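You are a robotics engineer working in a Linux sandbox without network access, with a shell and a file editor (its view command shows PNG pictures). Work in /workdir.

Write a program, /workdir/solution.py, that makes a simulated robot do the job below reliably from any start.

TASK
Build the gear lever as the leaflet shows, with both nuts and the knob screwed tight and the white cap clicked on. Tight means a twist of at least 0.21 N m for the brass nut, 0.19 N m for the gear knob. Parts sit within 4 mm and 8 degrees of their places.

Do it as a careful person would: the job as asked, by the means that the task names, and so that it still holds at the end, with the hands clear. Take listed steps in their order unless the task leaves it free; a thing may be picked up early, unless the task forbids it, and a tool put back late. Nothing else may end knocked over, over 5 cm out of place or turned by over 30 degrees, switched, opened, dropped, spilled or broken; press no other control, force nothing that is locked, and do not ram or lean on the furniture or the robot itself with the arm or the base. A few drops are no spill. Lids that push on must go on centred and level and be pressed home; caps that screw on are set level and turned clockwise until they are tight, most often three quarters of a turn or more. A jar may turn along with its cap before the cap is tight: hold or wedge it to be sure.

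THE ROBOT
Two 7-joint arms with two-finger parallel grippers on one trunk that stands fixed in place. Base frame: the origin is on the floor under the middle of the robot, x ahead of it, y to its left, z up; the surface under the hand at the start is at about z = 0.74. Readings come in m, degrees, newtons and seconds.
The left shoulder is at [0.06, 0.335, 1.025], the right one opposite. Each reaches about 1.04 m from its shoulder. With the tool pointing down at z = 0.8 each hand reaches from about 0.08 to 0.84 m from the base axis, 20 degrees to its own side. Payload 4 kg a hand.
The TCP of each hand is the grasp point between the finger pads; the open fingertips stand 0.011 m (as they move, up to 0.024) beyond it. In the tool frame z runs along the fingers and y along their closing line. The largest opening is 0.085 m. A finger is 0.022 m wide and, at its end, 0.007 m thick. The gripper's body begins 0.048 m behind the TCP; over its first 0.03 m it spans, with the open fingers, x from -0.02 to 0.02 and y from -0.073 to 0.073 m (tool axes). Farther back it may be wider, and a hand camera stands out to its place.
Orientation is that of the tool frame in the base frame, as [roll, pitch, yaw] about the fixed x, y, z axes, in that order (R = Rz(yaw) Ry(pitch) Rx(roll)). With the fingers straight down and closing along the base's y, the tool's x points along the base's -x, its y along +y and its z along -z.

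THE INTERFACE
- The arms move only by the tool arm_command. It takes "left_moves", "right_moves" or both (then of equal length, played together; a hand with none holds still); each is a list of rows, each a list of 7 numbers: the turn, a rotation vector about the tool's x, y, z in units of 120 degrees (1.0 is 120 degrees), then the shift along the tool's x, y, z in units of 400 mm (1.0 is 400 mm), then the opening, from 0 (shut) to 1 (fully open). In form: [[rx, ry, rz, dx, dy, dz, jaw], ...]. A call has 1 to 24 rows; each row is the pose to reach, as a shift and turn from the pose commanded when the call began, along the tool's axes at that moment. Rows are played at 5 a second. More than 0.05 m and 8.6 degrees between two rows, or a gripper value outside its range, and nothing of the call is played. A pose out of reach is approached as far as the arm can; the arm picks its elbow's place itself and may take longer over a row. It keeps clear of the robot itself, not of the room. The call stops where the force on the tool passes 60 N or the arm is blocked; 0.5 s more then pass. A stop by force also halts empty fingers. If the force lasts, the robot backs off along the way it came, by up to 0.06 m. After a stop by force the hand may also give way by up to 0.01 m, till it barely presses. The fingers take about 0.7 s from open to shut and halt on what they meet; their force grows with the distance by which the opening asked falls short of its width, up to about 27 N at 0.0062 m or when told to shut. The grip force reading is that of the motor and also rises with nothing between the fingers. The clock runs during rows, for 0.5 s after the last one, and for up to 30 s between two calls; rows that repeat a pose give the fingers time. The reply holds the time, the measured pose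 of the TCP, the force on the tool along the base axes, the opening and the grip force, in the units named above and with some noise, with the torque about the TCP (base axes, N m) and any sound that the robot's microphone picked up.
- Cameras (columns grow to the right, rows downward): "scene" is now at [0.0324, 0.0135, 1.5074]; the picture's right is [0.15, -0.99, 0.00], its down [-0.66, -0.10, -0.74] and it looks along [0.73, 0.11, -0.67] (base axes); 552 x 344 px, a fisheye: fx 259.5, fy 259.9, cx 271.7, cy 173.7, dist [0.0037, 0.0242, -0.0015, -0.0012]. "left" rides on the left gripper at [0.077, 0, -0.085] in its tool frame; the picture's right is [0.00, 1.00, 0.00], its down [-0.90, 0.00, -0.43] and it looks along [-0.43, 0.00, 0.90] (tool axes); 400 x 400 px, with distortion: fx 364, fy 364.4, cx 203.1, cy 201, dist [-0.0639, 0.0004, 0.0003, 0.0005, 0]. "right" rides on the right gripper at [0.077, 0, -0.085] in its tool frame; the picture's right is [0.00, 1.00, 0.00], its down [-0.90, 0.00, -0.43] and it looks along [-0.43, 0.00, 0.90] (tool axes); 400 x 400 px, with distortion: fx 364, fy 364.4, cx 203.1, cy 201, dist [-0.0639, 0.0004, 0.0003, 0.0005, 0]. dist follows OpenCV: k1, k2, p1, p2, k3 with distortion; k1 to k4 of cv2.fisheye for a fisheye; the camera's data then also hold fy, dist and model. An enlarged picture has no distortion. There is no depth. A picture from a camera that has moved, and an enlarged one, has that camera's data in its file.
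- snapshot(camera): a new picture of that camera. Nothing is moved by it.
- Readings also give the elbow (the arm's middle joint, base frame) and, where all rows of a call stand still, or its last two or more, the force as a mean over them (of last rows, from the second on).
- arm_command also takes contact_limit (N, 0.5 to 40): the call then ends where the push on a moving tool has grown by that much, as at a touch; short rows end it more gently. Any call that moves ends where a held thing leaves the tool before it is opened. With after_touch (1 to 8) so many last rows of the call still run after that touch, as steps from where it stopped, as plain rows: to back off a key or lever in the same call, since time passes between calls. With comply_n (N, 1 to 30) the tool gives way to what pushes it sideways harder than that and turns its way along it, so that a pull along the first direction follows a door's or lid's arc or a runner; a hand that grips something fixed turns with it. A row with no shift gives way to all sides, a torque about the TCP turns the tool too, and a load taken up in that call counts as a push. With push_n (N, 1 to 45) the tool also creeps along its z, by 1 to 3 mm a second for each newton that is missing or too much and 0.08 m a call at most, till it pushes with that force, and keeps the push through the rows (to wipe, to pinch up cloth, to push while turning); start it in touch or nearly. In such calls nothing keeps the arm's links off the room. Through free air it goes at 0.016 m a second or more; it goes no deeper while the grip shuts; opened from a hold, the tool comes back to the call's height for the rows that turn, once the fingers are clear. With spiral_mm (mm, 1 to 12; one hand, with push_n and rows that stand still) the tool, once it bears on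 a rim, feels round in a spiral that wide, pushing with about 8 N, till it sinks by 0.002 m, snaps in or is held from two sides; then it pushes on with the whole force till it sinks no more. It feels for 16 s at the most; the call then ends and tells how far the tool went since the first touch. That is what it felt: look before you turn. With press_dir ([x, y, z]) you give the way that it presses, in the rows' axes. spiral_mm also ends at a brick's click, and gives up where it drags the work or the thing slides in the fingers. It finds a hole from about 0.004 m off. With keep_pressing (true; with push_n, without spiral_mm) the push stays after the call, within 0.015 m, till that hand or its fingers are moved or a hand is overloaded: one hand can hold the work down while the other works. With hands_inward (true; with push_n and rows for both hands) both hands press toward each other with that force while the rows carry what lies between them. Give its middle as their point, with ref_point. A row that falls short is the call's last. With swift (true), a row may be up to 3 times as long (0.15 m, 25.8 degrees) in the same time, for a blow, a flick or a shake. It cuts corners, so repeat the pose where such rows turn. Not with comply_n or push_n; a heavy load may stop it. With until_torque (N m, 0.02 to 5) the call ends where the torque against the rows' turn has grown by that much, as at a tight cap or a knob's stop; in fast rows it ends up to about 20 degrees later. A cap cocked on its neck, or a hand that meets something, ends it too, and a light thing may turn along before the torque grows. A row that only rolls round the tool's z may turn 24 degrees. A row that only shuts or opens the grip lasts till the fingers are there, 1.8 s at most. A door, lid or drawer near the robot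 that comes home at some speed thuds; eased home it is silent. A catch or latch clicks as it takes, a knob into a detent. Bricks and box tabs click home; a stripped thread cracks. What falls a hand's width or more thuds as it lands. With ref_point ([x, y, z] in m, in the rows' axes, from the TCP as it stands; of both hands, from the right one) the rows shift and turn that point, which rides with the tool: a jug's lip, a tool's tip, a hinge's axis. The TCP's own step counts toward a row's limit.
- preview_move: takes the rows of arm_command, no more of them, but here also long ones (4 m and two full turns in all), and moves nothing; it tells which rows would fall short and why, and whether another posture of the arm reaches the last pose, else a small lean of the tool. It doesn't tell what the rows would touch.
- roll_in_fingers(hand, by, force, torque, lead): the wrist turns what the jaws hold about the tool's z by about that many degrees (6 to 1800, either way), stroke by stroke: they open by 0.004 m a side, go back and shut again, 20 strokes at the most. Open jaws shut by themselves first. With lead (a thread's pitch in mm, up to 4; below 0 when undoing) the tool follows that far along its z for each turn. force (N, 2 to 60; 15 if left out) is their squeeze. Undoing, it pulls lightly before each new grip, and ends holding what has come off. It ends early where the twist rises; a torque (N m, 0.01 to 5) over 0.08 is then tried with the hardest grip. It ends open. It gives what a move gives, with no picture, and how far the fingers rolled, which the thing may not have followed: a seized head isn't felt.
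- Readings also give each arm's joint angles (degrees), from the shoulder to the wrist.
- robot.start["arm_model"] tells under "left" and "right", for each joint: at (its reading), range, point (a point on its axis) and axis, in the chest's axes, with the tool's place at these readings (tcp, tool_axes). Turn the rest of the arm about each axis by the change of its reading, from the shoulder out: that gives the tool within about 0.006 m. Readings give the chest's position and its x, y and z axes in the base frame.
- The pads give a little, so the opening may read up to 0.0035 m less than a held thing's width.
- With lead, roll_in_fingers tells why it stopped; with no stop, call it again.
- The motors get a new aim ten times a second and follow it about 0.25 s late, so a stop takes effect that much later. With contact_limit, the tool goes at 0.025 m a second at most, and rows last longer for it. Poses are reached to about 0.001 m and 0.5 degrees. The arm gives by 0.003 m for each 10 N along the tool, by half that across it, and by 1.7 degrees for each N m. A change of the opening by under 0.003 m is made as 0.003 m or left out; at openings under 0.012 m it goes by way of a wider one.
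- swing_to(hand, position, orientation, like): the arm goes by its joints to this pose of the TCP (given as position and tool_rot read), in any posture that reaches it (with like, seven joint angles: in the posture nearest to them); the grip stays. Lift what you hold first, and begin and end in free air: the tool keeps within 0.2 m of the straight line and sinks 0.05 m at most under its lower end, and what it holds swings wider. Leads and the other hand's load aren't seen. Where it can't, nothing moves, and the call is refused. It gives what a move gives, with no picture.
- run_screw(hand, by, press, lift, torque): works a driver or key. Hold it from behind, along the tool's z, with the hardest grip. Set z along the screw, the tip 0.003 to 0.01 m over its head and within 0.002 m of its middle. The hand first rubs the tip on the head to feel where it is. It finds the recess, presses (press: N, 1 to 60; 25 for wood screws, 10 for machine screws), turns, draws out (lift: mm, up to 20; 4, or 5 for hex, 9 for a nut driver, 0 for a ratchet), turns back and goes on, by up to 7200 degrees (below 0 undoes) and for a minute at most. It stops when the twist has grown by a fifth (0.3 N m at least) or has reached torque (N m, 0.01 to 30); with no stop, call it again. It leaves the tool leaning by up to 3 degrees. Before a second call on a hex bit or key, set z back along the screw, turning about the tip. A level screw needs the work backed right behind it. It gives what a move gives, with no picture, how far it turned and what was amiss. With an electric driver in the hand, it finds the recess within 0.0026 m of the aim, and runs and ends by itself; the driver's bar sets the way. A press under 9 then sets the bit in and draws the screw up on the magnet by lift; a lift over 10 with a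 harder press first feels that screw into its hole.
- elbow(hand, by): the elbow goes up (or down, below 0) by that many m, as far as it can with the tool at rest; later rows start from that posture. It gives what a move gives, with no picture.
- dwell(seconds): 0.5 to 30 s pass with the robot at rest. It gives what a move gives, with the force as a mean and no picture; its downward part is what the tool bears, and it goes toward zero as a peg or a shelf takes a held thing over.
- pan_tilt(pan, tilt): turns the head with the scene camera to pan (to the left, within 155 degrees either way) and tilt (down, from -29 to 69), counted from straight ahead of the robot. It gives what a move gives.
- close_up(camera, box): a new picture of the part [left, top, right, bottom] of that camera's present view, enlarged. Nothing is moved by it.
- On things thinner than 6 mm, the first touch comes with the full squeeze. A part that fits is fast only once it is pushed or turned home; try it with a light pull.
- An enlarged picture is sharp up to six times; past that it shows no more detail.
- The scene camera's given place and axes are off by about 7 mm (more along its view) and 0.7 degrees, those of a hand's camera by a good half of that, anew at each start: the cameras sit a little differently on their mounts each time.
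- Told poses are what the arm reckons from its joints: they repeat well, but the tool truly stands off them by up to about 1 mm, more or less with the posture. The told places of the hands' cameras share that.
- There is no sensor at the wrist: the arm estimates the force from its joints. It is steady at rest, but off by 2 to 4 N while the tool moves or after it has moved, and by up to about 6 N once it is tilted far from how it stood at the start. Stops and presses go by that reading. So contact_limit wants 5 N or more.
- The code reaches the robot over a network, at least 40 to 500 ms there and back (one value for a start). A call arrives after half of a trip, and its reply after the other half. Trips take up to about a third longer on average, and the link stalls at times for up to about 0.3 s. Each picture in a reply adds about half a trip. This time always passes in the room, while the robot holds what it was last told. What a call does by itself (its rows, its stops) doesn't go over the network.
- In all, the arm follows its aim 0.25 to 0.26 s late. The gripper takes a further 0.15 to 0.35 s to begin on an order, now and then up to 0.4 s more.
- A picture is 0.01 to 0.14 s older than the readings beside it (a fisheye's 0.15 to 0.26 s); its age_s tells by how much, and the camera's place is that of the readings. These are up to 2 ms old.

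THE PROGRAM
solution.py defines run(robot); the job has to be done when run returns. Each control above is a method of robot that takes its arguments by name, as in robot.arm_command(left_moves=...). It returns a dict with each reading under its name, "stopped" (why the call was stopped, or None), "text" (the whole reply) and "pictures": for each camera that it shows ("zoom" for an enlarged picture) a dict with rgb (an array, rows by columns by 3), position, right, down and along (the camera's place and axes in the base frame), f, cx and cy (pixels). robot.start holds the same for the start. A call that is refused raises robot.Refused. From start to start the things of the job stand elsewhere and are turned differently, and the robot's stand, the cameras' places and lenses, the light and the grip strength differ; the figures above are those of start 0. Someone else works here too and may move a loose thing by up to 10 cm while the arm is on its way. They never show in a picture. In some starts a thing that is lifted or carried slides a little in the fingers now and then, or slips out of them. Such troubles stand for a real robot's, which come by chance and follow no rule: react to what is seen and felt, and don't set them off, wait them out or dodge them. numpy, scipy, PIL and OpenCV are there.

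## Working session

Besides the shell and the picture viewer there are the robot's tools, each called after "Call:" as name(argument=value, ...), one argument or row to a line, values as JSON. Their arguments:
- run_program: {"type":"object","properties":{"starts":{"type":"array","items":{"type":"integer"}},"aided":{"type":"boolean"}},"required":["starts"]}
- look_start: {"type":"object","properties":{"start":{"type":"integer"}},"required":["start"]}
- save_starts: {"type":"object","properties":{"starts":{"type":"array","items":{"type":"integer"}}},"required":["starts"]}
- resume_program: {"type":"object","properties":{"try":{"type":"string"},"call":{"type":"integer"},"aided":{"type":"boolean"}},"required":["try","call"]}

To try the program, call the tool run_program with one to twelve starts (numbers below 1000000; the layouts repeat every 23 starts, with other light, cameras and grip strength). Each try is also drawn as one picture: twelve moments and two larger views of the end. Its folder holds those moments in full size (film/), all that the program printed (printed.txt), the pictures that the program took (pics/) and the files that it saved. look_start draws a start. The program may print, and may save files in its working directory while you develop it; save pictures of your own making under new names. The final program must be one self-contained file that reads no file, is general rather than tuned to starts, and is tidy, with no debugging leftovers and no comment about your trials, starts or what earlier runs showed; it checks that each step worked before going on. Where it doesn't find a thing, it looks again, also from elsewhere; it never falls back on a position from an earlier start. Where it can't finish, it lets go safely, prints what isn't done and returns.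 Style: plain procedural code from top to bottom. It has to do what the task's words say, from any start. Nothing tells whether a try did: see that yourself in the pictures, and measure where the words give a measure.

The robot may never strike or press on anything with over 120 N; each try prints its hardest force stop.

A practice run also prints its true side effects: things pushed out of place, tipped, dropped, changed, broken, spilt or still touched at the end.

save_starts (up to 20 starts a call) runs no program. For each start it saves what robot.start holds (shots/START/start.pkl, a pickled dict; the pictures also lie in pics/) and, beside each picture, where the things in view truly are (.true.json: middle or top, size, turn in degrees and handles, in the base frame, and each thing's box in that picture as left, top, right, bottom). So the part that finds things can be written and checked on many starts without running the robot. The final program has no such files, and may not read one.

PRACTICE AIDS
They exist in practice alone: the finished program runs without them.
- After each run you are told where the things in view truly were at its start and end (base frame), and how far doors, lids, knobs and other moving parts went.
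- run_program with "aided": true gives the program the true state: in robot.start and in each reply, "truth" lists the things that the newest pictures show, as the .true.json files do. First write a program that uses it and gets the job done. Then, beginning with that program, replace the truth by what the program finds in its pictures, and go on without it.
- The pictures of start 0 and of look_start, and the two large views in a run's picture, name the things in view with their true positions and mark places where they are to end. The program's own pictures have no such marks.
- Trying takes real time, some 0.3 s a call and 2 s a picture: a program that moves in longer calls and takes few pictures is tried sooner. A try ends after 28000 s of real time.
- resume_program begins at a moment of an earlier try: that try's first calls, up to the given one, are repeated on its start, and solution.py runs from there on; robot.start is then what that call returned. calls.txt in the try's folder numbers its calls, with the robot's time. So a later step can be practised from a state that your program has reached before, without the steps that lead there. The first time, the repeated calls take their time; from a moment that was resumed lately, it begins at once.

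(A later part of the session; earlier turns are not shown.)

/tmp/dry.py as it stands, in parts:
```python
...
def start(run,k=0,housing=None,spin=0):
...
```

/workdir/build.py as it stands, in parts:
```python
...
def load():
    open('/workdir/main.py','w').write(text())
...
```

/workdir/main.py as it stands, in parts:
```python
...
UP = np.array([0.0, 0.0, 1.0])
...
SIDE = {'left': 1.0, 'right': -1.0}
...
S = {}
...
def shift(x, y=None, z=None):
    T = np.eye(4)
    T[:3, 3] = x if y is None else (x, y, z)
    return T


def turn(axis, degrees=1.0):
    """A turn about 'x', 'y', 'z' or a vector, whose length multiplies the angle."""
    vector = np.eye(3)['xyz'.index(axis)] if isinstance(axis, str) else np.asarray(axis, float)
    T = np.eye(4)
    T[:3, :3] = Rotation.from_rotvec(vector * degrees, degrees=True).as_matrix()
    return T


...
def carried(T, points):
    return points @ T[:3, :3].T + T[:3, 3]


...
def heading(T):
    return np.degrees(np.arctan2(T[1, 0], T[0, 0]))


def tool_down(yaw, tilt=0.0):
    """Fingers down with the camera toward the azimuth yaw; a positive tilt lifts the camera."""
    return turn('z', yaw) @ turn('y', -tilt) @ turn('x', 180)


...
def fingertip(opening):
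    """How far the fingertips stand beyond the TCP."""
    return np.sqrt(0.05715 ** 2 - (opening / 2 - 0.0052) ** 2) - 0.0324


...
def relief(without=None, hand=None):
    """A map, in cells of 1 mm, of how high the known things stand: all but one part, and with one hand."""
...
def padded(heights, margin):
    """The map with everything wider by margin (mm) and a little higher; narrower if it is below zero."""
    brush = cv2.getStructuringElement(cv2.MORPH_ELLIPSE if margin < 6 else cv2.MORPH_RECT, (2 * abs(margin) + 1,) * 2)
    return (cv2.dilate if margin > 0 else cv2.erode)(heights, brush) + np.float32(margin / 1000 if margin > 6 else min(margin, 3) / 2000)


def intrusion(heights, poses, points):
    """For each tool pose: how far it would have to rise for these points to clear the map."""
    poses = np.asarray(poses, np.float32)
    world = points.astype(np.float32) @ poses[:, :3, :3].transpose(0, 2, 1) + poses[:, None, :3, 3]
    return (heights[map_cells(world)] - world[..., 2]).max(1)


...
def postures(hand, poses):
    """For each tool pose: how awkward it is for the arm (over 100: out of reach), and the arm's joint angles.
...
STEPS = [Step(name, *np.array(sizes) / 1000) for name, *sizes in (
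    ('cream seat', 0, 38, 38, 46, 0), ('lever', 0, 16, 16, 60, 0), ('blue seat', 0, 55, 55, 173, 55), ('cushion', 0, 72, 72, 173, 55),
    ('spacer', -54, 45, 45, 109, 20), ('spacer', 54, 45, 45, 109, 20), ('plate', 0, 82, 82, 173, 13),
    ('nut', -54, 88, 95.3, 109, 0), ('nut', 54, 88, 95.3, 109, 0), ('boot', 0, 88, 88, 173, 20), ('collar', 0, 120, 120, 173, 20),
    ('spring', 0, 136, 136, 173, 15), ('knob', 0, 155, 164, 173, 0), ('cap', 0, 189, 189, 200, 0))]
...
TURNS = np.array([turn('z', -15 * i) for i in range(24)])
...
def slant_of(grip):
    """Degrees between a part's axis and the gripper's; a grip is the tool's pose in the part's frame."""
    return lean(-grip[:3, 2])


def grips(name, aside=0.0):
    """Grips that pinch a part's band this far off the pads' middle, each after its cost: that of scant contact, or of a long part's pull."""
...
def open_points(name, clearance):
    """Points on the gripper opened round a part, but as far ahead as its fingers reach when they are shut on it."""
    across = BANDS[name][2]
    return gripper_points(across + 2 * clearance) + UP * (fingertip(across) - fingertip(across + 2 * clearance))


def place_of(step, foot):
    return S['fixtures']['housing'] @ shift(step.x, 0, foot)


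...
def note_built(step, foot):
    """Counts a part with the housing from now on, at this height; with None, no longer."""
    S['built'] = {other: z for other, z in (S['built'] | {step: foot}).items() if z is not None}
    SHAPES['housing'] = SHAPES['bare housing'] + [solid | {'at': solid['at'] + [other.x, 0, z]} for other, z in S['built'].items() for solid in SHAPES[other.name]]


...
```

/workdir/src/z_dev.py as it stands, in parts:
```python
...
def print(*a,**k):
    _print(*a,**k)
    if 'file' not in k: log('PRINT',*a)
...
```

```bash
cd /workdir; cat src/b_shapes.py | sed -n 1,202p | grep -n -A32 "def gripper_boxes\|def make_shapes" | head -130; cat src/z_dev.py
```

```text
89:def make_shapes():
90-    """The solids of every thing, with its foot at the origin as it stands when built in."""
91-    seat = [(9, 0), (19, 0), (20, 1), (20, 16), (19, 17), (16.3, 17), (15.2, 15.8), (14.2, 11.7), (12.2, 8), (9, 4.8)]
92-    ball = [(15 * np.sin(a), 39.5 - 15 * np.cos(a)) for a in np.radians(np.linspace(20, 157, 13))]
93-    shaft = lathe([(0, 25.4)] + ball + [(5.8, 138), (5, 138.5), (5, 151.2), (4.2, 152), (0, 152)])
94-    blade = prism([(-5, 0), (5, 0), (7, 2), (7, 28), (-7, 28), (-7, 2)], -3, 3, 0.6)
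95-    tang = box(14, 6, 0, 26) | {'edges': blade['edges'][..., [0, 2, 1]]}
96-    stud = [(0, 16), (10.9, 16), (10.9, 44.2), (10.1, 45), (3.95, 45), (3.95, 103.2), (3.15, 104), (0, 104)]
97-    flange = doubled(arc(54, 0, 15, -66, 66) + [(22.3, 29.6)] + arc(0, 42, 10, 38, 142) + [(-22.3, 29.6)])
98-    board = box(240, 230, 0, 10, spacing=3)
99-    return {
100-        'housing': [box(180, 120, 0, 12, spacing=3), prism(flange, 12, 16, 2), box(51.8, 51.8, 16, 38),
101-                    lathe([(20.3, 38), (24.35, 38), (24.35, 41), (21.5, 41), (20.3, 40)]), box(14.6, 6.6, 37.9, 38.01),
102-                    lathe(stud, -54), lathe(stud, 54), peg(4.6, 16, 19.8, 0, -42), peg(4.6, 16, 19.8, 0, 42)],
103-        'first board': [board, box(25, 17, 10, 30, -80, 74), box(7, 51, 10, 18, 6.5, 68), box(7, 51, 10, 18, 70.5, 68)]
104-                       + [peg(r, 10, 22, x, y) for r, x, y in ((3, -25, -3.5), (3, 65, -3.5), (4.5, -75, -70), (5.5, 0, -70), (5.5, 75, -70))],
105-        'second board': [board] + [peg(r, 10, 22, x, y) for r, x, y in ((4, -40, 77), (11.5, -75, 4), (4.5, 5, -1),
106-                                                                        (5.3, 75, -75), (3, -80, -75), (3, -10, -75))],
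107-        'tray': [box(310, 390, 0, 40, spacing=4), lathe([(0, 40), (115, 40), (40, 150), (0, 150)])],
108-        'shirts': [box(286, 350, 0, 30, spacing=6)],
109-        'leaflet': [box(420, 300, -3, 0, y=150, spacing=4), box(420, 300, -100, -3, y=150, spacing=9)],
110-        'cream seat': [lathe(seat)],
111-        'lever': [shaft, tang],
112-        'blue seat': [lathe([(r, 17 - z) for r, z in seat])],
113-        'cushion': [lathe([(8, 0), (18, 0), (19, 1), (19, 8), (18, 9), (8, 9), (6.5, 7.5), (6.5, 1.5)])],
114-        'spacer': [lathe([(5.3, 0), (7.4, 0), (8, 0.6), (8, 36.4), (7.4, 37), (5.3, 37), (4.5, 36.2), (4.5, 0.8)])],
115-        'plate': [prism(doubled(arc(54, 0, 12, -75, 75) + arc(0, 0, 26, 75, 105)), 0, 6),
116-                  lathe([(9, 6), (15, 6), (15, 17), (9, 17)]), peg(4.7, 5.9, 6.01, -54, 0), peg(4.7, 5.9, 6.01, 54, 0)],
117-        'nut': [lathe([(5, 0), (9, 0), (9, 4), (13.3, 4), (14, 4.7), (14, 14.3), (13.3, 15), (5, 15), (4.3, 14.3), (4.3, 0.7)])],
118-        'boot': [lathe([(15.5, 0), (23, 0), (24, 1), (24, 9), (18.5, 12.4), (21.3, 16), (14.8, 20), (17.2, 23.5), (10.5, 27),
119-                        (11, 28), (11, 31), (10, 32), (6.8, 32), (6.8, 20), (15.5, 11)])],
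120-        'collar': [lathe([(6.5, 0), (10, 0), (10, 12), (16.4, 12), (17, 12.6), (17, 15.4), (16.4, 16), (6.5, 16)])],
121-        'spring': [lathe([(7.25, 0), (7.75, 0), (8.3, 0.55), (8.3, 17.3), (7.75, 17.8), (7.25, 17.8), (6.7, 17.3), (6.7, 0.55)])],
--
190:def gripper_boxes(opening):
191-    """Middles and half sizes of boxes round the gripper's +y half in the tool frame, the finger's three first."""
192-    y, tip = opening * 500, fingertip(opening) * 1000
193-    spans = np.array([[(-11, 11), (y, y + 7.5), (tip - 37.5, tip)],
194-                      [(-7.5, 7.5), (y, y + 13.5), (tip - 45, tip - 6)],
195-                      [(-13.5, 13.5), (y, y + 31), (tip - 55, tip - 39)],
196-                      [(-19.5, 19.5), (max(y / 2, 7), 63 + y / 3.5), (-95, tip - 52)],
197-                      [(-20, 20), (-40, 40), (-100, -48)],
198-                      [(-62, 38), (-38, 38), (-130, -80)],
199-                      [(30, 97), (-16, 16), (-120, -84)],
200-                      [(-45, 82), (-45, 45), (-175, -130)],
201-                      [(-48, 48), (-48, 48), (-340, -175)]]) / 1000
202-    return spans.mean(2), (spans[..., 1] - spans[..., 0]) / 2


import pickle,time,sys,os,inspect,traceback
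cv2.setNumThreads(1)
NAMES={'lever housing':'housing','gear lever':'lever','cream ball seat':'cream seat','blue ball seat':'blue seat','rubber cushion':'cushion','cover plate':'plate','cover spacer':'spacer','lever boot':'boot','reverse collar':'collar','collar spring':'spring','brass nut':'nut','gear knob':'knob','gate cap':'cap'}
DV={'calls':0,'truth':[],'pic':0,'log':None,'cpu':time.process_time()}
def log(*a):
    if DV['log'] is None: DV['log']=open('log.txt','a')
    print('%4d %4.0f'%(DV['calls'],S['now']['time_s']),*a,file=DV['log'],flush=True)
_print=print
def print(*a,**k):
    _print(*a,**k)
    if 'file' not in k: log('PRINT',*a)
def mm(v,d=1): return '['+' '.join('%.*f'%(d,x) for x in np.ravel(v)*1000)+']'
def true_of(name,point):
    c=[t for t in DV['truth'] if NAMES.get(t['name'])==name]
    return min(c,key=lambda t:np.linalg.norm(np.array(t['centre'])-point)) if c else None
def vs_truth(name,pose,frame=np.eye(4)):
    c=centre(name,pose); t=true_of(name,c)
    return 'err%s tilt %.1f/%s'%(mm((c-t['centre'])@frame[:3,:3]),lean(pose[:3,2]),t['tilt']) if t else 'tilt %.1f'%lean(pose[:3,2])
def bare(vs): return [{k:v[k] for k in ('hand','rgb','f','centre','told','grippers','distance')} for v in vs]
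def wrap(name,after=None,before=None):
    f=globals()[name]
    def g(*a,**k):
        if before: before(*a,**k)
        r=f(*a,**k)
        if after: after(r,*a,**k)
        return r
    globals()[name]=g
def spied(r,control,**a):
    DV['calls']+=1
    if S['now']['time_s']>DV['cfg'].get('cap',2600): raise KeyboardInterrupt
    if 'truth' in r and r.get('pictures'): DV['truth']=r['truth']
    heard=[l for l in r['text'].split('\n') if any(w in l.lower() for w in ('sound','heard','click','thud','crack','spiral','felt','sank'))]
    if 'until_torque' in a and not heard: return
    if r.get('stopped') or heard or control in('elbow','swing_to') or 'push_n' in a:
        hand='left' if 'left_moves' in a else 'right' if 'right_moves' in a else a.get('hand') or a.get('camera')
        log('   ',control,hand,{k:v for k,v in a.items() if k in('push_n','spiral_mm','contact_limit')},(r.get('stopped') or '')[:200],heard,mm(tool(hand)[:3,3]),r.get(hand+'_contact_force'))
wrap('call',spied)
def fitted(r,solids,pose,views,*a,**k):
    who=inspect.stack()[2].function
    if who=='<genexpr>': who=inspect.stack()[3].function
    if who not in('measure_grip','take','find_housing','aim','shows','in_place','sight_tang') or (solids[0] is SHAPES['lever'][1]): return
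    if who=='measure_grip' and inspect.stack()[2].frame.f_locals.get('i',0)>1 and r[1]<inspect.stack()[2].frame.f_locals['score']+0.03: return
    if not views: return log('  no views',who)
    name=next((n for n in SHAPES if SHAPES[n][0] is solids[0]),'?'); frame=tool(views[0]['hand']); top=UP*0.152 if who=='aim' and name=='lever' else middle_of(name)*(name!='housing')
    extra=vs_truth(name,r[0],frame) if name!='housing' else ''
    if name=='housing':
        t=true_of(name,r[0][:3,3]); extra='err%s yaw %.1f/%s'%(mm(r[0][:2,3]-t['centre'][:2]),heading(r[0]),t['yaw']) if t else ''
    DV['pic']+=1
    log('  fit%d'%DV['pic'],who,name,'%.2f'%r[1],'moved',mm((carried(r[0],top)-carried(pose,top))@frame[:3,:3]),(turn_vector(r[0]@inverse(pose))@frame[:3,:3]).round(1),extra)
    os.makedirs('fits',exist_ok=True)
    pickle.dump(dict(who=who,name=name,pose=pose,found=r,views=[dict(v,rgb=cv2.imencode('.png',v['rgb'])[1]) for v in bare(views)],tool=frame,mount=S['mount'],gains=S['gains'],built={tuple(k):v for k,v in S['built'].items()},housing=S['fixtures']['housing'],truth=DV['truth']),open('fits/%03d.pkl'%DV['pic'],'wb'))
wrap('fit',fitted)
def refound(r,part,views):
    DV['pic']+=1; os.makedirs('fits',exist_ok=True)
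    log('  fit%d'%DV['pic'],'refind',part[0],'%.2f'%r[0],len(views),'views at',mm(centre(part[0],r[1]),0),'moved',mm(centre(part[0],r[1])-centre(*part),0),vs_truth(part[0],r[1]))
    pickle.dump(dict(who='refind',name=part[0],pose=part[1],found=r[::-1],views=[dict(v,rgb=cv2.imencode('.png',v['rgb'])[1]) for v in bare(views)],mount=S['mount'],gains=S['gains'],fixtures=S['fixtures'],built={tuple(k):v for k,v in S['built'].items()},truth=DV['truth']),open('fits/%03d.pkl'%DV['pic'],'wb'))
wrap('refind',refound)
def stocked(r,views,wanted):
    log('stock',list(S['fixtures']),[(n,mm(centre(n,p),0)) for n,p in S['parts']],'missing',[n for n in set(wanted) if wanted.count(n)>[m for m,_ in S['parts']].count(n)],'cpu %.0f'%time.process_time())
    pickle.dump(dict(views=[dict(v,rgb=cv2.imencode('.png',v['rgb'])[1]) for v in bare(views)],wanted=wanted,mount=S['mount'],gains=S['gains'],fixtures=S['fixtures'],parts=S['parts'],built={tuple(k):v for k,v in S['built'].items()}),open('stock%d.pkl'%DV['calls'],'wb'))
wrap('take_stock',stocked)
wrap('calibrate',lambda r,h:log('calibrated',h,mm(S['mount'][h]),mm(S['fixtures']['housing'][:2,3])))
wrap('take',lambda r,h,n,p,g,c,w:log('  took',n,'w %.1f'%(width(h)*1000),S['now'][h+'_gripper_force'],S['now'][h+'_contact_force']),lambda h,n,p,g,c,w:log(' take',h,n,'slant %.0f lean %.0f tip %.1f clearance %.0f'%(slant_of(g),lean(-(p@g)[:3,2]),carried(g,UP*fingertip(BANDS[n][2]))[2]*1000,c*1000)))
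wrap('feel',lambda r,h,g,*a:log('  feel short %.1f'%(r*1000),'dz %.1f'%((tool(h)-g)[2,3]*1000)))
def tanged(r,h):
    p=inverse(S['fixtures']['housing'])@r; t=true_of('lever',r[:3,3]); th=true_of('housing',r[:3,3])
    log('  tang at',mm(p[:3,3]),'spin %.1f'%heading(p),'axis',(p[:2,2]*57.3).round(1),'true spin',(t['yaw']-th['yaw']) if t and th else '')
wrap('sight_tang',tanged)
wrap('seating',lambda r,h,s:log(' seating',h,'%.1f'%r[0]))
for n in('set_down','hand_over','tighten','click','search','peck','push_down'): wrap(n,None,lambda *a,n=n:log(' '+n))
wrap('lower',lambda r,h,s,g:log('  lowered',r,'foot',mm(carried(inverse(S['fixtures']['housing']),(tool(h)@S['held'][h][1])[:3,3])-[s.x,0,s.put_on]),S['now'][h+'_contact_force']))
def jawed(h,o):
    if inspect.stack()[2].function=='wring': DV['last']=(S['now']['stopped'],S['now'][h+'_torque'][2],tool(h),width(h),S['now'][h+'_contact_force'])
wrap('jaws',None,jawed)
def wrung(r,h,n,start,ax,sweep,**o):
    st,tz,T,w,f=DV['last']; gone=(45-heading(T@inverse(start)))%360-45
    DV.setdefault('tws',[]).append('%s%s%.0f/%.2f'%('?' if o else '','*' if st else '',gone,tz-S['now'][h+'_torque'][2])+(' F%s'%f if np.abs(f).max()>7 else '')+(' w%.1f'%(w*1000) if abs(w-BANDS[n][2])>0.002 else ''))
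    if st and 'torque grew' not in st: log('  stop:',st,'w',w,f)
wrap('wring',wrung)
def twists(*a):
    if DV.get('tws'): log('  twists',' '.join(DV.pop('tws')))
wrap('note_built',None,twists)
wrap('tighten',None,lambda s:DV.update(stops=0,strokes=0,inexp=False))
_arrive=arrive
def arrive(hand,poses):
    j=joints(hand)
    try: _arrive(hand,poses)
    except RuntimeError as e:
        m=inverse(poses[-1])@tool(hand); log('  ARRIVE',str(e)[:60],[f.function for f in inspect.stack()[1:6] if f.function!='g'],'miss',mm(m[:3,3],0),turn_vector(m).round(),'from',j,'to',joints(hand),'goal',mm(poses[-1][:3,3],0),poses[-1][:3,2].round(2),postures(hand,poses[-1:])); raise
wrap('go_to_work',lambda r,s,c,o,f:log('  work',r[0],'sweep',r[1],'lean %.0f'%lean(-r[2][:3,2]),joints(r[0])))
KEEP=('fixtures','parts','held','gains','opening','mount','strength','spin known')
def dump(action,step=None):
    if step is None: return
    log('STEP',STEPS.index(step),step.name,'cpu %.0f'%time.process_time())
    pickle.dump({k:S.get(k,30) for k in KEEP}|{'built':{STEPS.index(k):v for k,v in S['built'].items()},'step':STEPS.index(step),'calls':DV['calls']},open('state%d.pkl'%STEPS.index(step),'wb'))
    if STEPS.index(step)>DV['cfg'].get('last',99): raise KeyboardInterrupt
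wrap('persist',None,dump)
_run=run
_persist=persist
def persist(action,*a):
    if a and STEPS.index(a[0]) not in DV['my'].get('steps',range(14)): return
    return _persist(action,*a)
def run(robot):
    try:
        cfg=DV['cfg']=CFG; DV['my']=cfg.get(int(os.getcwd().split('_start')[1].split('/')[0]),{})
        if robot.start['time_s']>1:
            import glob
            f=min(glob.glob(cfg['resume']),key=lambda f:f.split('_start')[1].split('/')[0]!=os.getcwd().split('_start')[1])
            begin(robot); D=pickle.load(open(f,'rb')); S.update({k:D.get(k,30) for k in KEEP}); DV['calls']=D['calls']
            for i,z in D['built'].items(): note_built(STEPS[i],z)
            for step in STEPS[D['step']:]: persist(build_in,step)
            clear_hands()
        else: _run(robot)
    except KeyboardInterrupt: pass
    except Exception: log(traceback.format_exc()); _print(traceback.format_exc()[-300:])
    import resource
    log('END cpu %.0f'%time.process_time(),'MB',resource.getrusage(0).ru_maxrss//1000)
_lower=lower
def lower(hand,step,goal):
    todo=DV['my'].get('drop',{}).get(STEPS.index(step))
    if todo:
        dx,dy,dz,yaw=todo.pop(0); p=(tool(hand)@S['held'][hand][1])[:3,3]
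        glide(hand,shift(S['fixtures']['housing'][:3,:3]@np.array([dx,dy,dz])/1000)@round_axis(tool(hand),p,yaw),0.02)
        jaws(hand,BANDS[step.name][2]+0.012); rise(hand,0.02)
        raise RuntimeError('TEST DROP')
    return _lower(hand,step,goal)
def found_fallen(r,name,views):
    DV['pic']+=1; os.makedirs('fits',exist_ok=True)
    log('  fit%d'%DV['pic'],'fallen',name,len(views),[('%.2f'%judged(name,p,views)[0],mm(carried(inverse(S['fixtures']['housing']),centre(name,p)),0),vs_truth(name,p)) for p in r])
    pickle.dump(dict(who='refind',name=name,pose=(r+[np.eye(4)])[0],found=((r+[np.eye(4)])[0],0),views=[dict(v,rgb=cv2.imencode('.png',v['rgb'])[1]) for v in bare(views)],mount=S['mount'],gains=S['gains'],fixtures=S['fixtures'],built={tuple(k):v for k,v in S['built'].items()},truth=DV['truth']),open('fits/%03d.pkl'%DV['pic'],'wb'))
wrap('fallen',found_fallen)
```

```bash
cd /workdir; cat > /tmp/nu.py <<'E'
exec(open('/tmp/dry.py').read())
run,k,h=eval(sys.argv[1]); start(run,0,h)
for i in range(k): note_built(STEPS[i],STEPS[i].seated)
step=STEPS[k]; H=relief(); rooms=padded(H,3),padded(H,8)
print(S['fixtures']['housing'][:3,3],heading(S['fixtures']['housing']))
for foot in (step.put_on,step.seated):
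 print('foot',foot)
 for hand in SIDE:
  for c,g in grips(step.name):
    if 10<slant_of(g)<50:
        poses=place_of(step,foot)@TURNS@g; raised=shift(0,0,step.clear-foot)@poses
        a=np.maximum(postures(hand,poses)[0],postures(hand,raised)[0])
        n=intrusion(rooms[0],poses,open_points(step.name,0.005))
        print(hand[0],'c%.1f'%c,'sl %3.0f'%(slant_of(g)*np.sign(g[0,2]+1e-9)),'tip %4.1f'%(carried(g,UP*fingertip(0.028))[2]*1000),' '.join(('%2.0f/%-3.0f'%(x,m*1000) if x<100 else '.') for x,m in zip(a,n)))
E
python3 /tmp/nu.py "('028_start22',8,None)" 2>/dev/null
```

```text
[ 0.75238817 -0.05933091  0.74009906] 38.16568653122226
foot 0.0953
l c4.5 sl -45 tip  9.5 . . . . . . . . . . . . .  0/42   0/43   2/47  . .  1/-8   0/-8   2/-8  . . .
l c2.5 sl -45 tip  8.1 . . . . . . . . . . . . .  0/43   0/44   2/48  . .  1/-6   0/-6   3/-6  . . .
l c1.7 sl -45 tip  6.7 . . . . . . . . . . . . .  0/45   0/45   2/49  . .  1/-5   0/-5   3/-5  . . .
l c1.4 sl -45 tip  5.3 . . . . . . . . . . . . .  0/46   0/46   2/51  . .  1/-3   0/-3   3/-3  . . .
l c1.4 sl -45 tip  3.1 . . . . . . . . . . . . .  0/42   0/48   2/53  . .  1/-1   0/-1   3/-1  . . .
l c3.7 sl -30 tip  9.5 . . . . . . . . . . . . . .  1/29   0/38  . .  0/10   2/-10 . . . .
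l c2.4 sl -30 tip  7.8 . . . . . . . . . . . . . .  1/31   0/39  . .  0/25   2/-8  . . . .
l c1.8 sl -30 tip  6.0 . . . . . . . . . . . . . .  1/33   0/37  . .  0/28   2/-6  . . . .
l c1.5 sl -30 tip  4.3 . . . . . . . . . . . . . .  1/35   0/38  . .  0/29   2/-5  . . . .
l c1.4 sl -30 tip  1.7 . . . . . . . . . . . . . .  1/30   0/37  . .  0/32   2/-2  . . . .
l c6.1 sl -15 tip 11.4 . . . . . . . . . . . . . . . . . . . . . . . .
l c3.5 sl -15 tip  9.5 . . . . . . . . . . . . . . . . . . . . . . . .
l c2.4 sl -15 tip  7.6 . . . . . . . . . . . . . . . . . . . . . . . .
l c1.8 sl -15 tip  5.6 . . . . . . . . . . . . . . . . . . . . . . . .
l c1.5 sl -15 tip  3.7 . . . . . . . . . . . . . . . . . . . . . . . .
l c1.4 sl -15 tip  0.8 . . . . . . . . . . . . . . . . . . . . . . . .
l c6.1 sl  15 tip 11.4 . . . . . . . . . . . . . . . . . . . . . . . .
l c3.5 sl  15 tip  9.5 . . . . . . . . . . . . . . . . . . . . . . . .
l c2.4 sl  15 tip  7.6 . . . . . . . . . . . . . . . . . . . . . . . .
l c1.8 sl  15 tip  5.6 . . . . . . . . . . . . . . . . . . . . . . . .
l c1.5 sl  15 tip  3.7 . . . . . . . . . . . . . . . . . . . . . . . .
l c1.4 sl  15 tip  0.8 . . . . . . . . . . . . . . . . . . . . . . . .
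l c3.7 sl  30 tip  9.5 . .  1/29   0/38   0/38   0/31   0/10   2/-10 . . . . . . . . . . . . . . . .
l c2.4 sl  30 tip  7.8 . .  1/31   0/39   0/39   0/33   0/25   2/-8  . . . . . . . . . . . . . . . .
l c1.8 sl  30 tip  6.0 . .  1/33   0/37   0/41   0/34   0/28   2/-6  . . . . . . . . . . . . . . . .
l c1.5 sl  30 tip  4.3 . .  1/35   0/38   0/43   0/36   0/29   2/-5  . . . . . . . . . . . . . . . .
l c1.4 sl  30 tip  1.7 . .  1/30   0/37   0/45   0/42   0/32   2/-2  . . . . . . . . . . . . . . . .
l c4.5 sl  45 tip  9.5 .  0/42   0/43   2/47  . .  1/-8   0/-8   2/-8  . . . . . . . . . . . . . . .
l c2.5 sl  45 tip  8.1 .  0/43   0/44   2/48  . .  1/-6   0/-6   3/-6  . . . . . . . . . . . . . . .
l c1.7 sl  45 tip  6.7 .  0/45   0/45   2/49  . .  1/-5   0/-5   3/-5  . . . . . . . . . . . . . . .
l c1.4 sl  45 tip  5.3 .  0/46   0/46   2/51  . .  1/-3   0/-3   3/-3  . . . . . . . . . . . . . . .
l c1.4 sl  45 tip  3.1 .  0/42   0/48   2/53  . .  1/-1   0/-1   3/-1  . . . . . . . . . . . . . . .
r c4.5 sl -45 tip  9.5 . . . . . . . . .  2/47   0/43   1/42  . . .  0/47   0/42   2/28  . . . . . .
r c2.5 sl -45 tip  8.1 . . . . . . . . .  2/48   0/44   1/43  . . .  0/48   0/43   2/33  . . . . . .
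r c1.7 sl -45 tip  6.7 . . . . . . . . .  2/49   0/45   1/45  . . .  0/49   0/49   2/35  . . . . . .
r c1.4 sl -45 tip  5.3 . . . . . . . . .  2/51   0/46   1/46  . . .  0/51   0/51   2/37  . . . . . .
r c1.4 sl -45 tip  3.1 . . . . . . . . .  2/53   0/48   1/42  . . .  0/53   0/53   2/43  . . . . . .
r c3.7 sl -30 tip  9.5 . . . . . . . . . .  1/29   0/22   1/13  .  0/29   0/38   1/38  . . . . . . .
r c2.4 sl -30 tip  7.8 . . . . . . . . . .  1/31   0/24   1/15  .  0/31   0/39   1/39  . . . . . . .
r c1.8 sl -30 tip  6.0 . . . . . . . . . .  1/33   0/25   1/17  .  0/33   0/37   1/41  . . . . . . .
r c1.5 sl -30 tip  4.3 . . . . . . . . . .  1/35   0/20   1/18  .  0/35   0/38   1/43  . . . . . . .
r c1.4 sl -30 tip  1.7 . . . . . . . . . .  1/30   0/23   1/21  .  0/30   0/37   1/45  . . . . . . .
r c6.1 sl -15 tip 11.4 . . . . . . . . . . . . . . . . . . . . . . . .
r c3.5 sl -15 tip  9.5 . . . . . . . . . . . . . . . . . . . . . . . .
r c2.4 sl -15 tip  7.6 . . . . . . . . . . . . . . . . . . . . . . . .
r c1.8 sl -15 tip  5.6 . . . . . . . . . . . . . . . . . . . . . . . .
r c1.5 sl -15 tip  3.7 . . . . . . . . . . . . . . . . . . . . . . . .
r c1.4 sl -15 tip  0.8 . . . . . . . . . . . . . . . . . . . . . . . .
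r c6.1 sl  15 tip 11.4 . . . . . . . . . . . . . . . . . . . . . . . .
r c3.5 sl  15 tip  9.5 . . . . . . . . . . . . . . . . . . . . . . . .
r c2.4 sl  15 tip  7.6 . . . . . . . . . . . . . . . . . . . . . . . .
r c1.8 sl  15 tip  5.6 . . . . . . . . . . . . . . . . . . . . . . . .
r c1.5 sl  15 tip  3.7 . . . . . . . . . . . . . . . . . . . . . . . .
r c1.4 sl  15 tip  0.8 . . . . . . . . . . . . . . . . . . . . . . . .
r c3.7 sl  30 tip  9.5  0/13   0/22   0/29   0/38   1/38  . . . . . . . . . . . . . . . . .  1/29   0/22 
r c2.4 sl  30 tip  7.8  0/15   0/24   0/31   0/39   1/39  . . . . . . . . . . . . . . . . .  1/31   0/24 
r c1.8 sl  30 tip  6.0  0/17   0/25   0/33   0/37   1/41  . . . . . . . . . . . . . . . . .  1/33   0/25 
r c1.5 sl  30 tip  4.3  0/18   0/20   0/35   0/38   1/43  . . . . . . . . . . . . . . . . .  1/35   0/20 
r c1.4 sl  30 tip  1.7  0/21   0/23   0/30   0/37   1/45  . . . . . . . . . . . . . . . . .  1/30   0/23 
r c4.5 sl  45 tip  9.5 . . .  0/47   0/42   2/28  . . . . . . . . . . . . . . .  2/47   0/43   1/42 
r c2.5 sl  45 tip  8.1 . . .  0/48   0/43   2/33  . . . . . . . . . . . . . . .  2/48   0/44   1/43 
r c1.7 sl  45 tip  6.7 . . .  0/49   0/49   2/35  . . . . . . . . . . . . . . .  2/49   0/45   1/45 
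r c1.4 sl  45 tip  5.3 . . .  0/51   0/51   2/37  . . . . . . . . . . . . . . .  2/51   0/46   1/46 
r c1.4 sl  45 tip  3.1 . . .  0/53   0/53   2/43  . . . . . . . . . . . . . . .  2/53   0/48   1/42 
foot 0.088
l c4.5 sl -45 tip  9.5 . . . . . . . . . . . . .  0/49   0/50   2/54  . .  2/-0   0/-0   2/-0  . . .
l c2.5 sl -45 tip  8.1 . . . . . . . . . . . . .  0/50   0/51   2/55  . .  2/1    0/1    3/1   . . .
l c1.7 sl -45 tip  6.7 . . . . . . . . . . . . .  0/52   0/52   2/57  . .  2/3    0/3    3/3   . . .
l c1.4 sl -45 tip  5.3 . . . . . . . . . . . . .  0/53   0/53   2/58  . .  2/4    0/4    3/4   . . .
l c1.4 sl -45 tip  3.1 . . . . . . . . . . . . .  0/50   0/55   2/60  . .  2/6    0/6    3/6   . . .
l c3.7 sl -30 tip  9.5 . . . . . . . . . . . . . .  1/37   0/45  . .  0/17   2/-2  . . . .
l c2.4 sl -30 tip  7.8 . . . . . . . . . . . . . .  1/38   0/46  . .  0/32   2/-1  . . . .
l c1.8 sl -30 tip  6.0 . . . . . . . . . . . . . .  1/40   0/44  . .  0/35   2/1   . . . .
l c1.5 sl -30 tip  4.3 . . . . . . . . . . . . . .  1/42   0/46  . .  0/37   2/3   . . . .
l c1.4 sl -30 tip  1.7 . . . . . . . . . . . . . .  1/37   0/45  . .  0/39   2/5   . . . .
l c6.1 sl -15 tip 11.4 . . . . . . . . . . . . . . . . . . . . . . . .
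l c3.5 sl -15 tip  9.5 . . . . . . . . . . . . . . . . . . . . . . . .
l c2.4 sl -15 tip  7.6 . . . . . . . . . . . . . . . . . . . . . . . .
l c1.8 sl -15 tip  5.6 . . . . . . . . . . . . . . . . . . . . . . . .
l c1.5 sl -15 tip  3.7 . . . . . . . . . . . . . . . . . . . . . . . .
l c1.4 sl -15 tip  0.8 . . . . . . . . . . . . . . . . . . . . . . . .
l c6.1 sl  15 tip 11.4 . . . . . . . . . . . . . . . . . . . . . . . .
l c3.5 sl  15 tip  9.5 . . . . . . . . . . . . . . . . . . . . . . . .
l c2.4 sl  15 tip  7.6 . . . . . . . . . . . . . . . . . . . . . . . .
l c1.8 sl  15 tip  5.6 . . . . . . . . . . . . . . . . . . . . . . . .
l c1.5 sl  15 tip  3.7 . . . . . . . . . . . . . . . . . . . . . . . .
l c1.4 sl  15 tip  0.8 . . . . . . . . . . . . . . . . . . . . . . . .
l c3.7 sl  30 tip  9.5 . .  1/37   0/45   0/45   0/38   0/17   2/-2  . . . . . . . . . . . . . . . .
l c2.4 sl  30 tip  7.8 . .  1/38   0/46   0/47   0/40   0/32   2/-1  . . . . . . . . . . . . . . . .
l c1.8 sl  30 tip  6.0 . .  1/40   0/44   0/48   0/42   0/35   2/1   . . . . . . . . . . . . . . . .
l c1.5 sl  30 tip  4.3 . .  1/42   0/46   0/50   0/43   0/37   2/3   . . . . . . . . . . . . . . . .
l c1.4 sl  30 tip  1.7 . .  1/37   0/45   0/53   0/49   0/39   2/5   . . . . . . . . . . . . . . . .
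l c4.5 sl  45 tip  9.5 .  0/49   0/50   2/54  . .  2/-0   0/-0   2/-0  . . . . . . . . . . . . . . .
l c2.5 sl  45 tip  8.1 .  0/50   0/51   2/55  . .  2/1    0/1    3/1   . . . . . . . . . . . . . . .
l c1.7 sl  45 tip  6.7 .  0/52   0/52   2/57  . .  2/3    0/3    3/3   . . . . . . . . . . . . . . .
l c1.4 sl  45 tip  5.3 .  0/53   0/53   2/58  . .  2/4    0/4    3/4   . . . . . . . . . . . . . . .
l c1.4 sl  45 tip  3.1 .  0/50   0/55   2/60  . .  2/6    0/6    3/6   . . . . . . . . . . . . . . .
r c4.5 sl -45 tip  9.5 . . . . . . . . .  2/54   0/50   1/49  . . .  0/54   0/49   2/35  . . . . . .
r c2.5 sl -45 tip  8.1 . . . . . . . . .  2/55   0/52   1/50  . . .  0/55   0/51   2/41  . . . . . .
r c1.7 sl -45 tip  6.7 . . . . . . . . .  2/57   0/52   1/52  . . .  0/57   0/56   2/42  . . . . . .
r c1.4 sl -45 tip  5.3 . . . . . . . . .  2/58   0/53   1/53  . . .  1/58   0/58   2/44  . . . . . .
r c1.4 sl -45 tip  3.1 . . . . . . . . .  2/60   0/55   1/50  . . .  1/60   0/60   2/50  . . . . . .
r c3.7 sl -30 tip  9.5 . . . . . . . . . .  1/37   0/30   1/20  .  0/37   0/45   1/45  . . . . . . .
r c2.4 sl -30 tip  7.8 . . . . . . . . . .  1/38   0/31   1/22  .  0/38   0/46   1/47  . . . . . . .
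r c1.8 sl -30 tip  6.0 . . . . . . . . . .  1/40   0/33   1/24  .  0/40   0/44   1/48  . . . . . . .
r c1.5 sl -30 tip  4.3 . . . . . . . . . .  1/42   0/28   1/26  .  0/42   0/46   1/50  . . . . . . .
r c1.4 sl -30 tip  1.7 . . . . . . . . . .  1/37   0/30   1/28  .  0/37   0/45   1/53  . . . . . . .
r c6.1 sl -15 tip 11.4 . . . . . . . . . . . . . . . . . . . . . . . .
r c3.5 sl -15 tip  9.5 . . . . . . . . . . . . . . . . . . . . . . . .
r c2.4 sl -15 tip  7.6 . . . . . . . . . . . . . . . . . . . . . . . .
r c1.8 sl -15 tip  5.6 . . . . . . . . . . . . . . . . . . . . . . . .
r c1.5 sl -15 tip  3.7 . . . . . . . . . . . . . . . . . . . . . . . .
r c1.4 sl -15 tip  0.8 . . . . . . . . . . . . . . . . . . . . . . . .
r c6.1 sl  15 tip 11.4 . . . . . . . . . . . . . . . . . . . . . . . .
r c3.5 sl  15 tip  9.5 . . . . . . . . . . . . . . . . . . . . . . . .
r c2.4 sl  15 tip  7.6 . . . . . . . . . . . . . . . . . . . . . . . .
r c1.8 sl  15 tip  5.6 . . . . . . . . . . . . . . . . . . . . . . . .
r c1.5 sl  15 tip  3.7 . . . . . . . . . . . . . . . . . . . . . . . .
r c1.4 sl  15 tip  0.8 . . . . . . . . . . . . . . . . . . . . . . . .
r c3.7 sl  30 tip  9.5  0/20   0/30   0/37   0/45   1/45  . . . . . . . . . . . . . . . . .  1/37   0/30 
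r c2.4 sl  30 tip  7.8  0/22   0/31   0/38   0/46   1/47  . . . . . . . . . . . . . . . . .  1/38   0/31 
r c1.8 sl  30 tip  6.0  0/24   0/32   0/40   0/44   1/48  . . . . . . . . . . . . . . . . .  1/40   0/33 
r c1.5 sl  30 tip  4.3  0/26   0/28   0/42   0/46   1/50  . . . . . . . . . . . . . . . . .  1/42   0/28 
r c1.4 sl  30 tip  1.7  0/28   0/30   0/37   0/45   1/53  . . . . . . . . . . . . . . . . .  1/37   0/30 
r c4.5 sl  45 tip  9.5 . . .  0/54   0/49   2/35  . . . . . . . . . . . . . . .  2/54   0/50   1/49 
r c2.5 sl  45 tip  8.1 . . .  0/55   0/51   2/41  . . . . . . . . . . . . . . .  2/55   0/52   1/50 
r c1.7 sl  45 tip  6.7 . . .  0/57   0/56   2/42  . . . . . . . . . . . . . . .  2/57   0/52   1/52 
r c1.4 sl  45 tip  5.3 . . .  1/58   0/58   2/44  . . . . . . . . . . . . . . .  2/58   0/53   1/53 
r c1.4 sl  45 tip  3.1 . . .  1/60   0/60   2/50  . . . . . . . . . . . . . . .  2/60   0/55   1/50 
```

```bash
cd /workdir; cat > /tmp/nu2.py <<'E'
exec(open('/tmp/dry.py').read())
run,k,h=eval(sys.argv[1]); start(run,0,h)
for i in range(k): note_built(STEPS[i],STEPS[i].seated)
step=STEPS[k]; H=relief(); rooms=padded(H,3),padded(H,8)
print(S['fixtures']['housing'][:3,3],heading(S['fixtures']['housing']))
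T5=np.array([turn('z',-5*i) for i in range(72)])
def longest(ok):
    ok=np.r_[ok,ok]; best=(0,0); n=0
    for i,o in enumerate(ok):
        n=n+1 if o else 0
        best=max(best,(n,i-n+1))
    return (min(best[0],72)-1)*5,best[1]*5
tip=fingertip(0.028)
for hand in SIDE:
  for slant in (-45,-40,-35,-30,-25,-22.5,-20,-17.5,-15,15,17.5,20,22.5,25,30,35,40,45):
    out=[]
    for aside in (-0.005,0,0.005):
      for bite in (0.0,0.002,0.004):
        g=shift(0,0,0.0095)@tool_down(0,slant)@shift(aside,0,bite-tip)
        poses=place_of(step,step.seated)@T5@g; raised=shift(0,0,step.clear-step.seated)@poses
        a=np.maximum(postures(hand,poses)[0],postures(hand,raised)[0])
        n=intrusion(rooms[0],poses,open_points(step.name,0.005))
        out.append('%3d'%longest((a<100)&(n<0))[0])
      out.append('|')
    print(hand[0],'%5.1f'%slant,' '.join(out))
E
python3 /tmp/nu2.py "('028_start22',8,None)" 2>/dev/null; grep -n -A6 "^def fingertip" src/b_shapes.py
```

```text
[ 0.75238817 -0.05933091  0.74009906] 38.16568653122226
l -45.0  35  30  30 |  30  -5  -5 |  -5  -5  -5 |
l -40.0  25  25  20 |  35  -5  -5 |   0  -5  -5 |
l -35.0  20  20  20 |  25  25  -5 |   0  -5  -5 |
l -30.0  10  10   5 |  15  15  -5 |  -5  -5  -5 |
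l -25.0  -5  -5  -5 |   0   0  -5 |  10  -5  -5 |
l -22.5  -5  -5  -5 |  -5  -5  -5 |   0   0  -5 |
l -20.0  -5  -5  -5 |  -5  -5  -5 |  -5  -5  -5 |
l -17.5  -5  -5  -5 |  -5  -5  -5 |  -5  -5  -5 |
l -15.0  -5  -5  -5 |  -5  -5  -5 |  -5  -5  -5 |
l  15.0  -5  -5  -5 |  -5  -5  -5 |  -5  -5  -5 |
l  17.5  -5  -5  -5 |  -5  -5  -5 |  -5  -5  -5 |
l  20.0  -5  -5  -5 |  -5  -5  -5 |  -5  -5  -5 |
l  22.5   0   0  -5 |  -5  -5  -5 |  -5  -5  -5 |
l  25.0  10  -5  -5 |   0   0  -5 |  -5  -5  -5 |
l  30.0  -5  -5  -5 |  15  15  -5 |  10  10   5 |
l  35.0   0  -5  -5 |  25  25  -5 |  20  20  20 |
l  40.0   0  -5  -5 |  35  -5  -5 |  25  25  20 |
l  45.0  -5  -5  -5 |  30  -5  -5 |  35  30  30 |
r -45.0  -5  -5  -5 |  -5  -5  -5 |  -5  -5  -5 |
r -40.0  -5  -5  -5 |  -5  -5  -5 |  -5  -5  -5 |
r -35.0  -5  -5  -5 |  -5  -5  -5 |  -5  -5  -5 |
r -30.0  -5  -5  -5 |  -5  -5  -5 |  -5  -5  -5 |
r -25.0  -5  -5  -5 |  -5  -5  -5 |  -5  -5  -5 |
r -22.5   5   0  10 |  -5  -5  -5 |  -5  -5  -5 |
r -20.0  10  10  10 |  -5   0   0 |  -5  -5  -5 |
r -17.5   0   0   0 |   5   5   5 |  -5  -5  -5 |
r -15.0  -5  -5  -5 |  -5  -5  -5 |  -5  -5  -5 |
r  15.0   5  10  -5 |  -5  -5  -5 |  -5  -5  -5 |
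r  17.5  -5  -5  -5 |  25  30  25 |  35  35  35 |
r  20.0  -5  -5  -5 |   0   5  10 |  35  40  40 |
r  22.5  -5  -5  -5 |  -5  -5  -5 |  25  15  30 |
r  25.0  -5  -5  -5 |  -5  -5  -5 |  -5  -5  -5 |
r  30.0  -5  -5  -5 |  -5  -5  -5 |  -5  -5  -5 |
r  35.0  -5  -5  -5 |  -5  -5  -5 |  -5  -5  -5 |
r  40.0  -5  -5  -5 |  -5  -5  -5 |  -5  -5  -5 |
r  45.0  -5  -5  -5 |  -5  -5  -5 |  -5  -5  -5 |
185:def fingertip(opening):
186-    """How far the fingertips stand beyond the TCP."""
187-    return np.sqrt(0.05715 ** 2 - (opening / 2 - 0.0052) ** 2) - 0.0324
188-
189-
190-def gripper_boxes(opening):
191-    """Middles and half sizes of boxes round the gripper's +y half in the tool frame, the finger's three first."""
```

```bash
cd /workdir; python3 - <<'E'
import json,glob,numpy as np
for s in range(23):
    fs=glob.glob('shots/%d/**/*scene*.true.json'%s,recursive=True)
    if not fs: print(s,'none'); continue
    T=json.load(open(fs[0]))
    T=T if isinstance(T,list) else T.get('things',T)
    for t in T:
        if t['name']=='lever housing': print(s,np.round(t['centre'],3),t['yaw'])
E
```

```text
0 [ 0.644 -0.009  0.792] -79.0
1 [ 0.691 -0.127  0.792] -31.0
2 [ 0.678 -0.061  0.792] 175.0
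3 [0.645 0.041 0.792] -159.0
4 [ 0.629 -0.05   0.792] 151.0
5 [0.634 0.072 0.792] -24.0
6 [0.599 0.049 0.792] -12.0
7 [ 0.602 -0.124  0.792] 103.0
8 [0.644 0.043 0.792] -17.0
9 [ 0.642 -0.086  0.792] -90.0
10 [ 0.609 -0.025  0.792] -168.0
11 [0.606 0.023 0.792] -12.0
12 none
13 none
14 none
15 none
16 none
17 none
18 none
19 none
20 none
21 none
22 none
```

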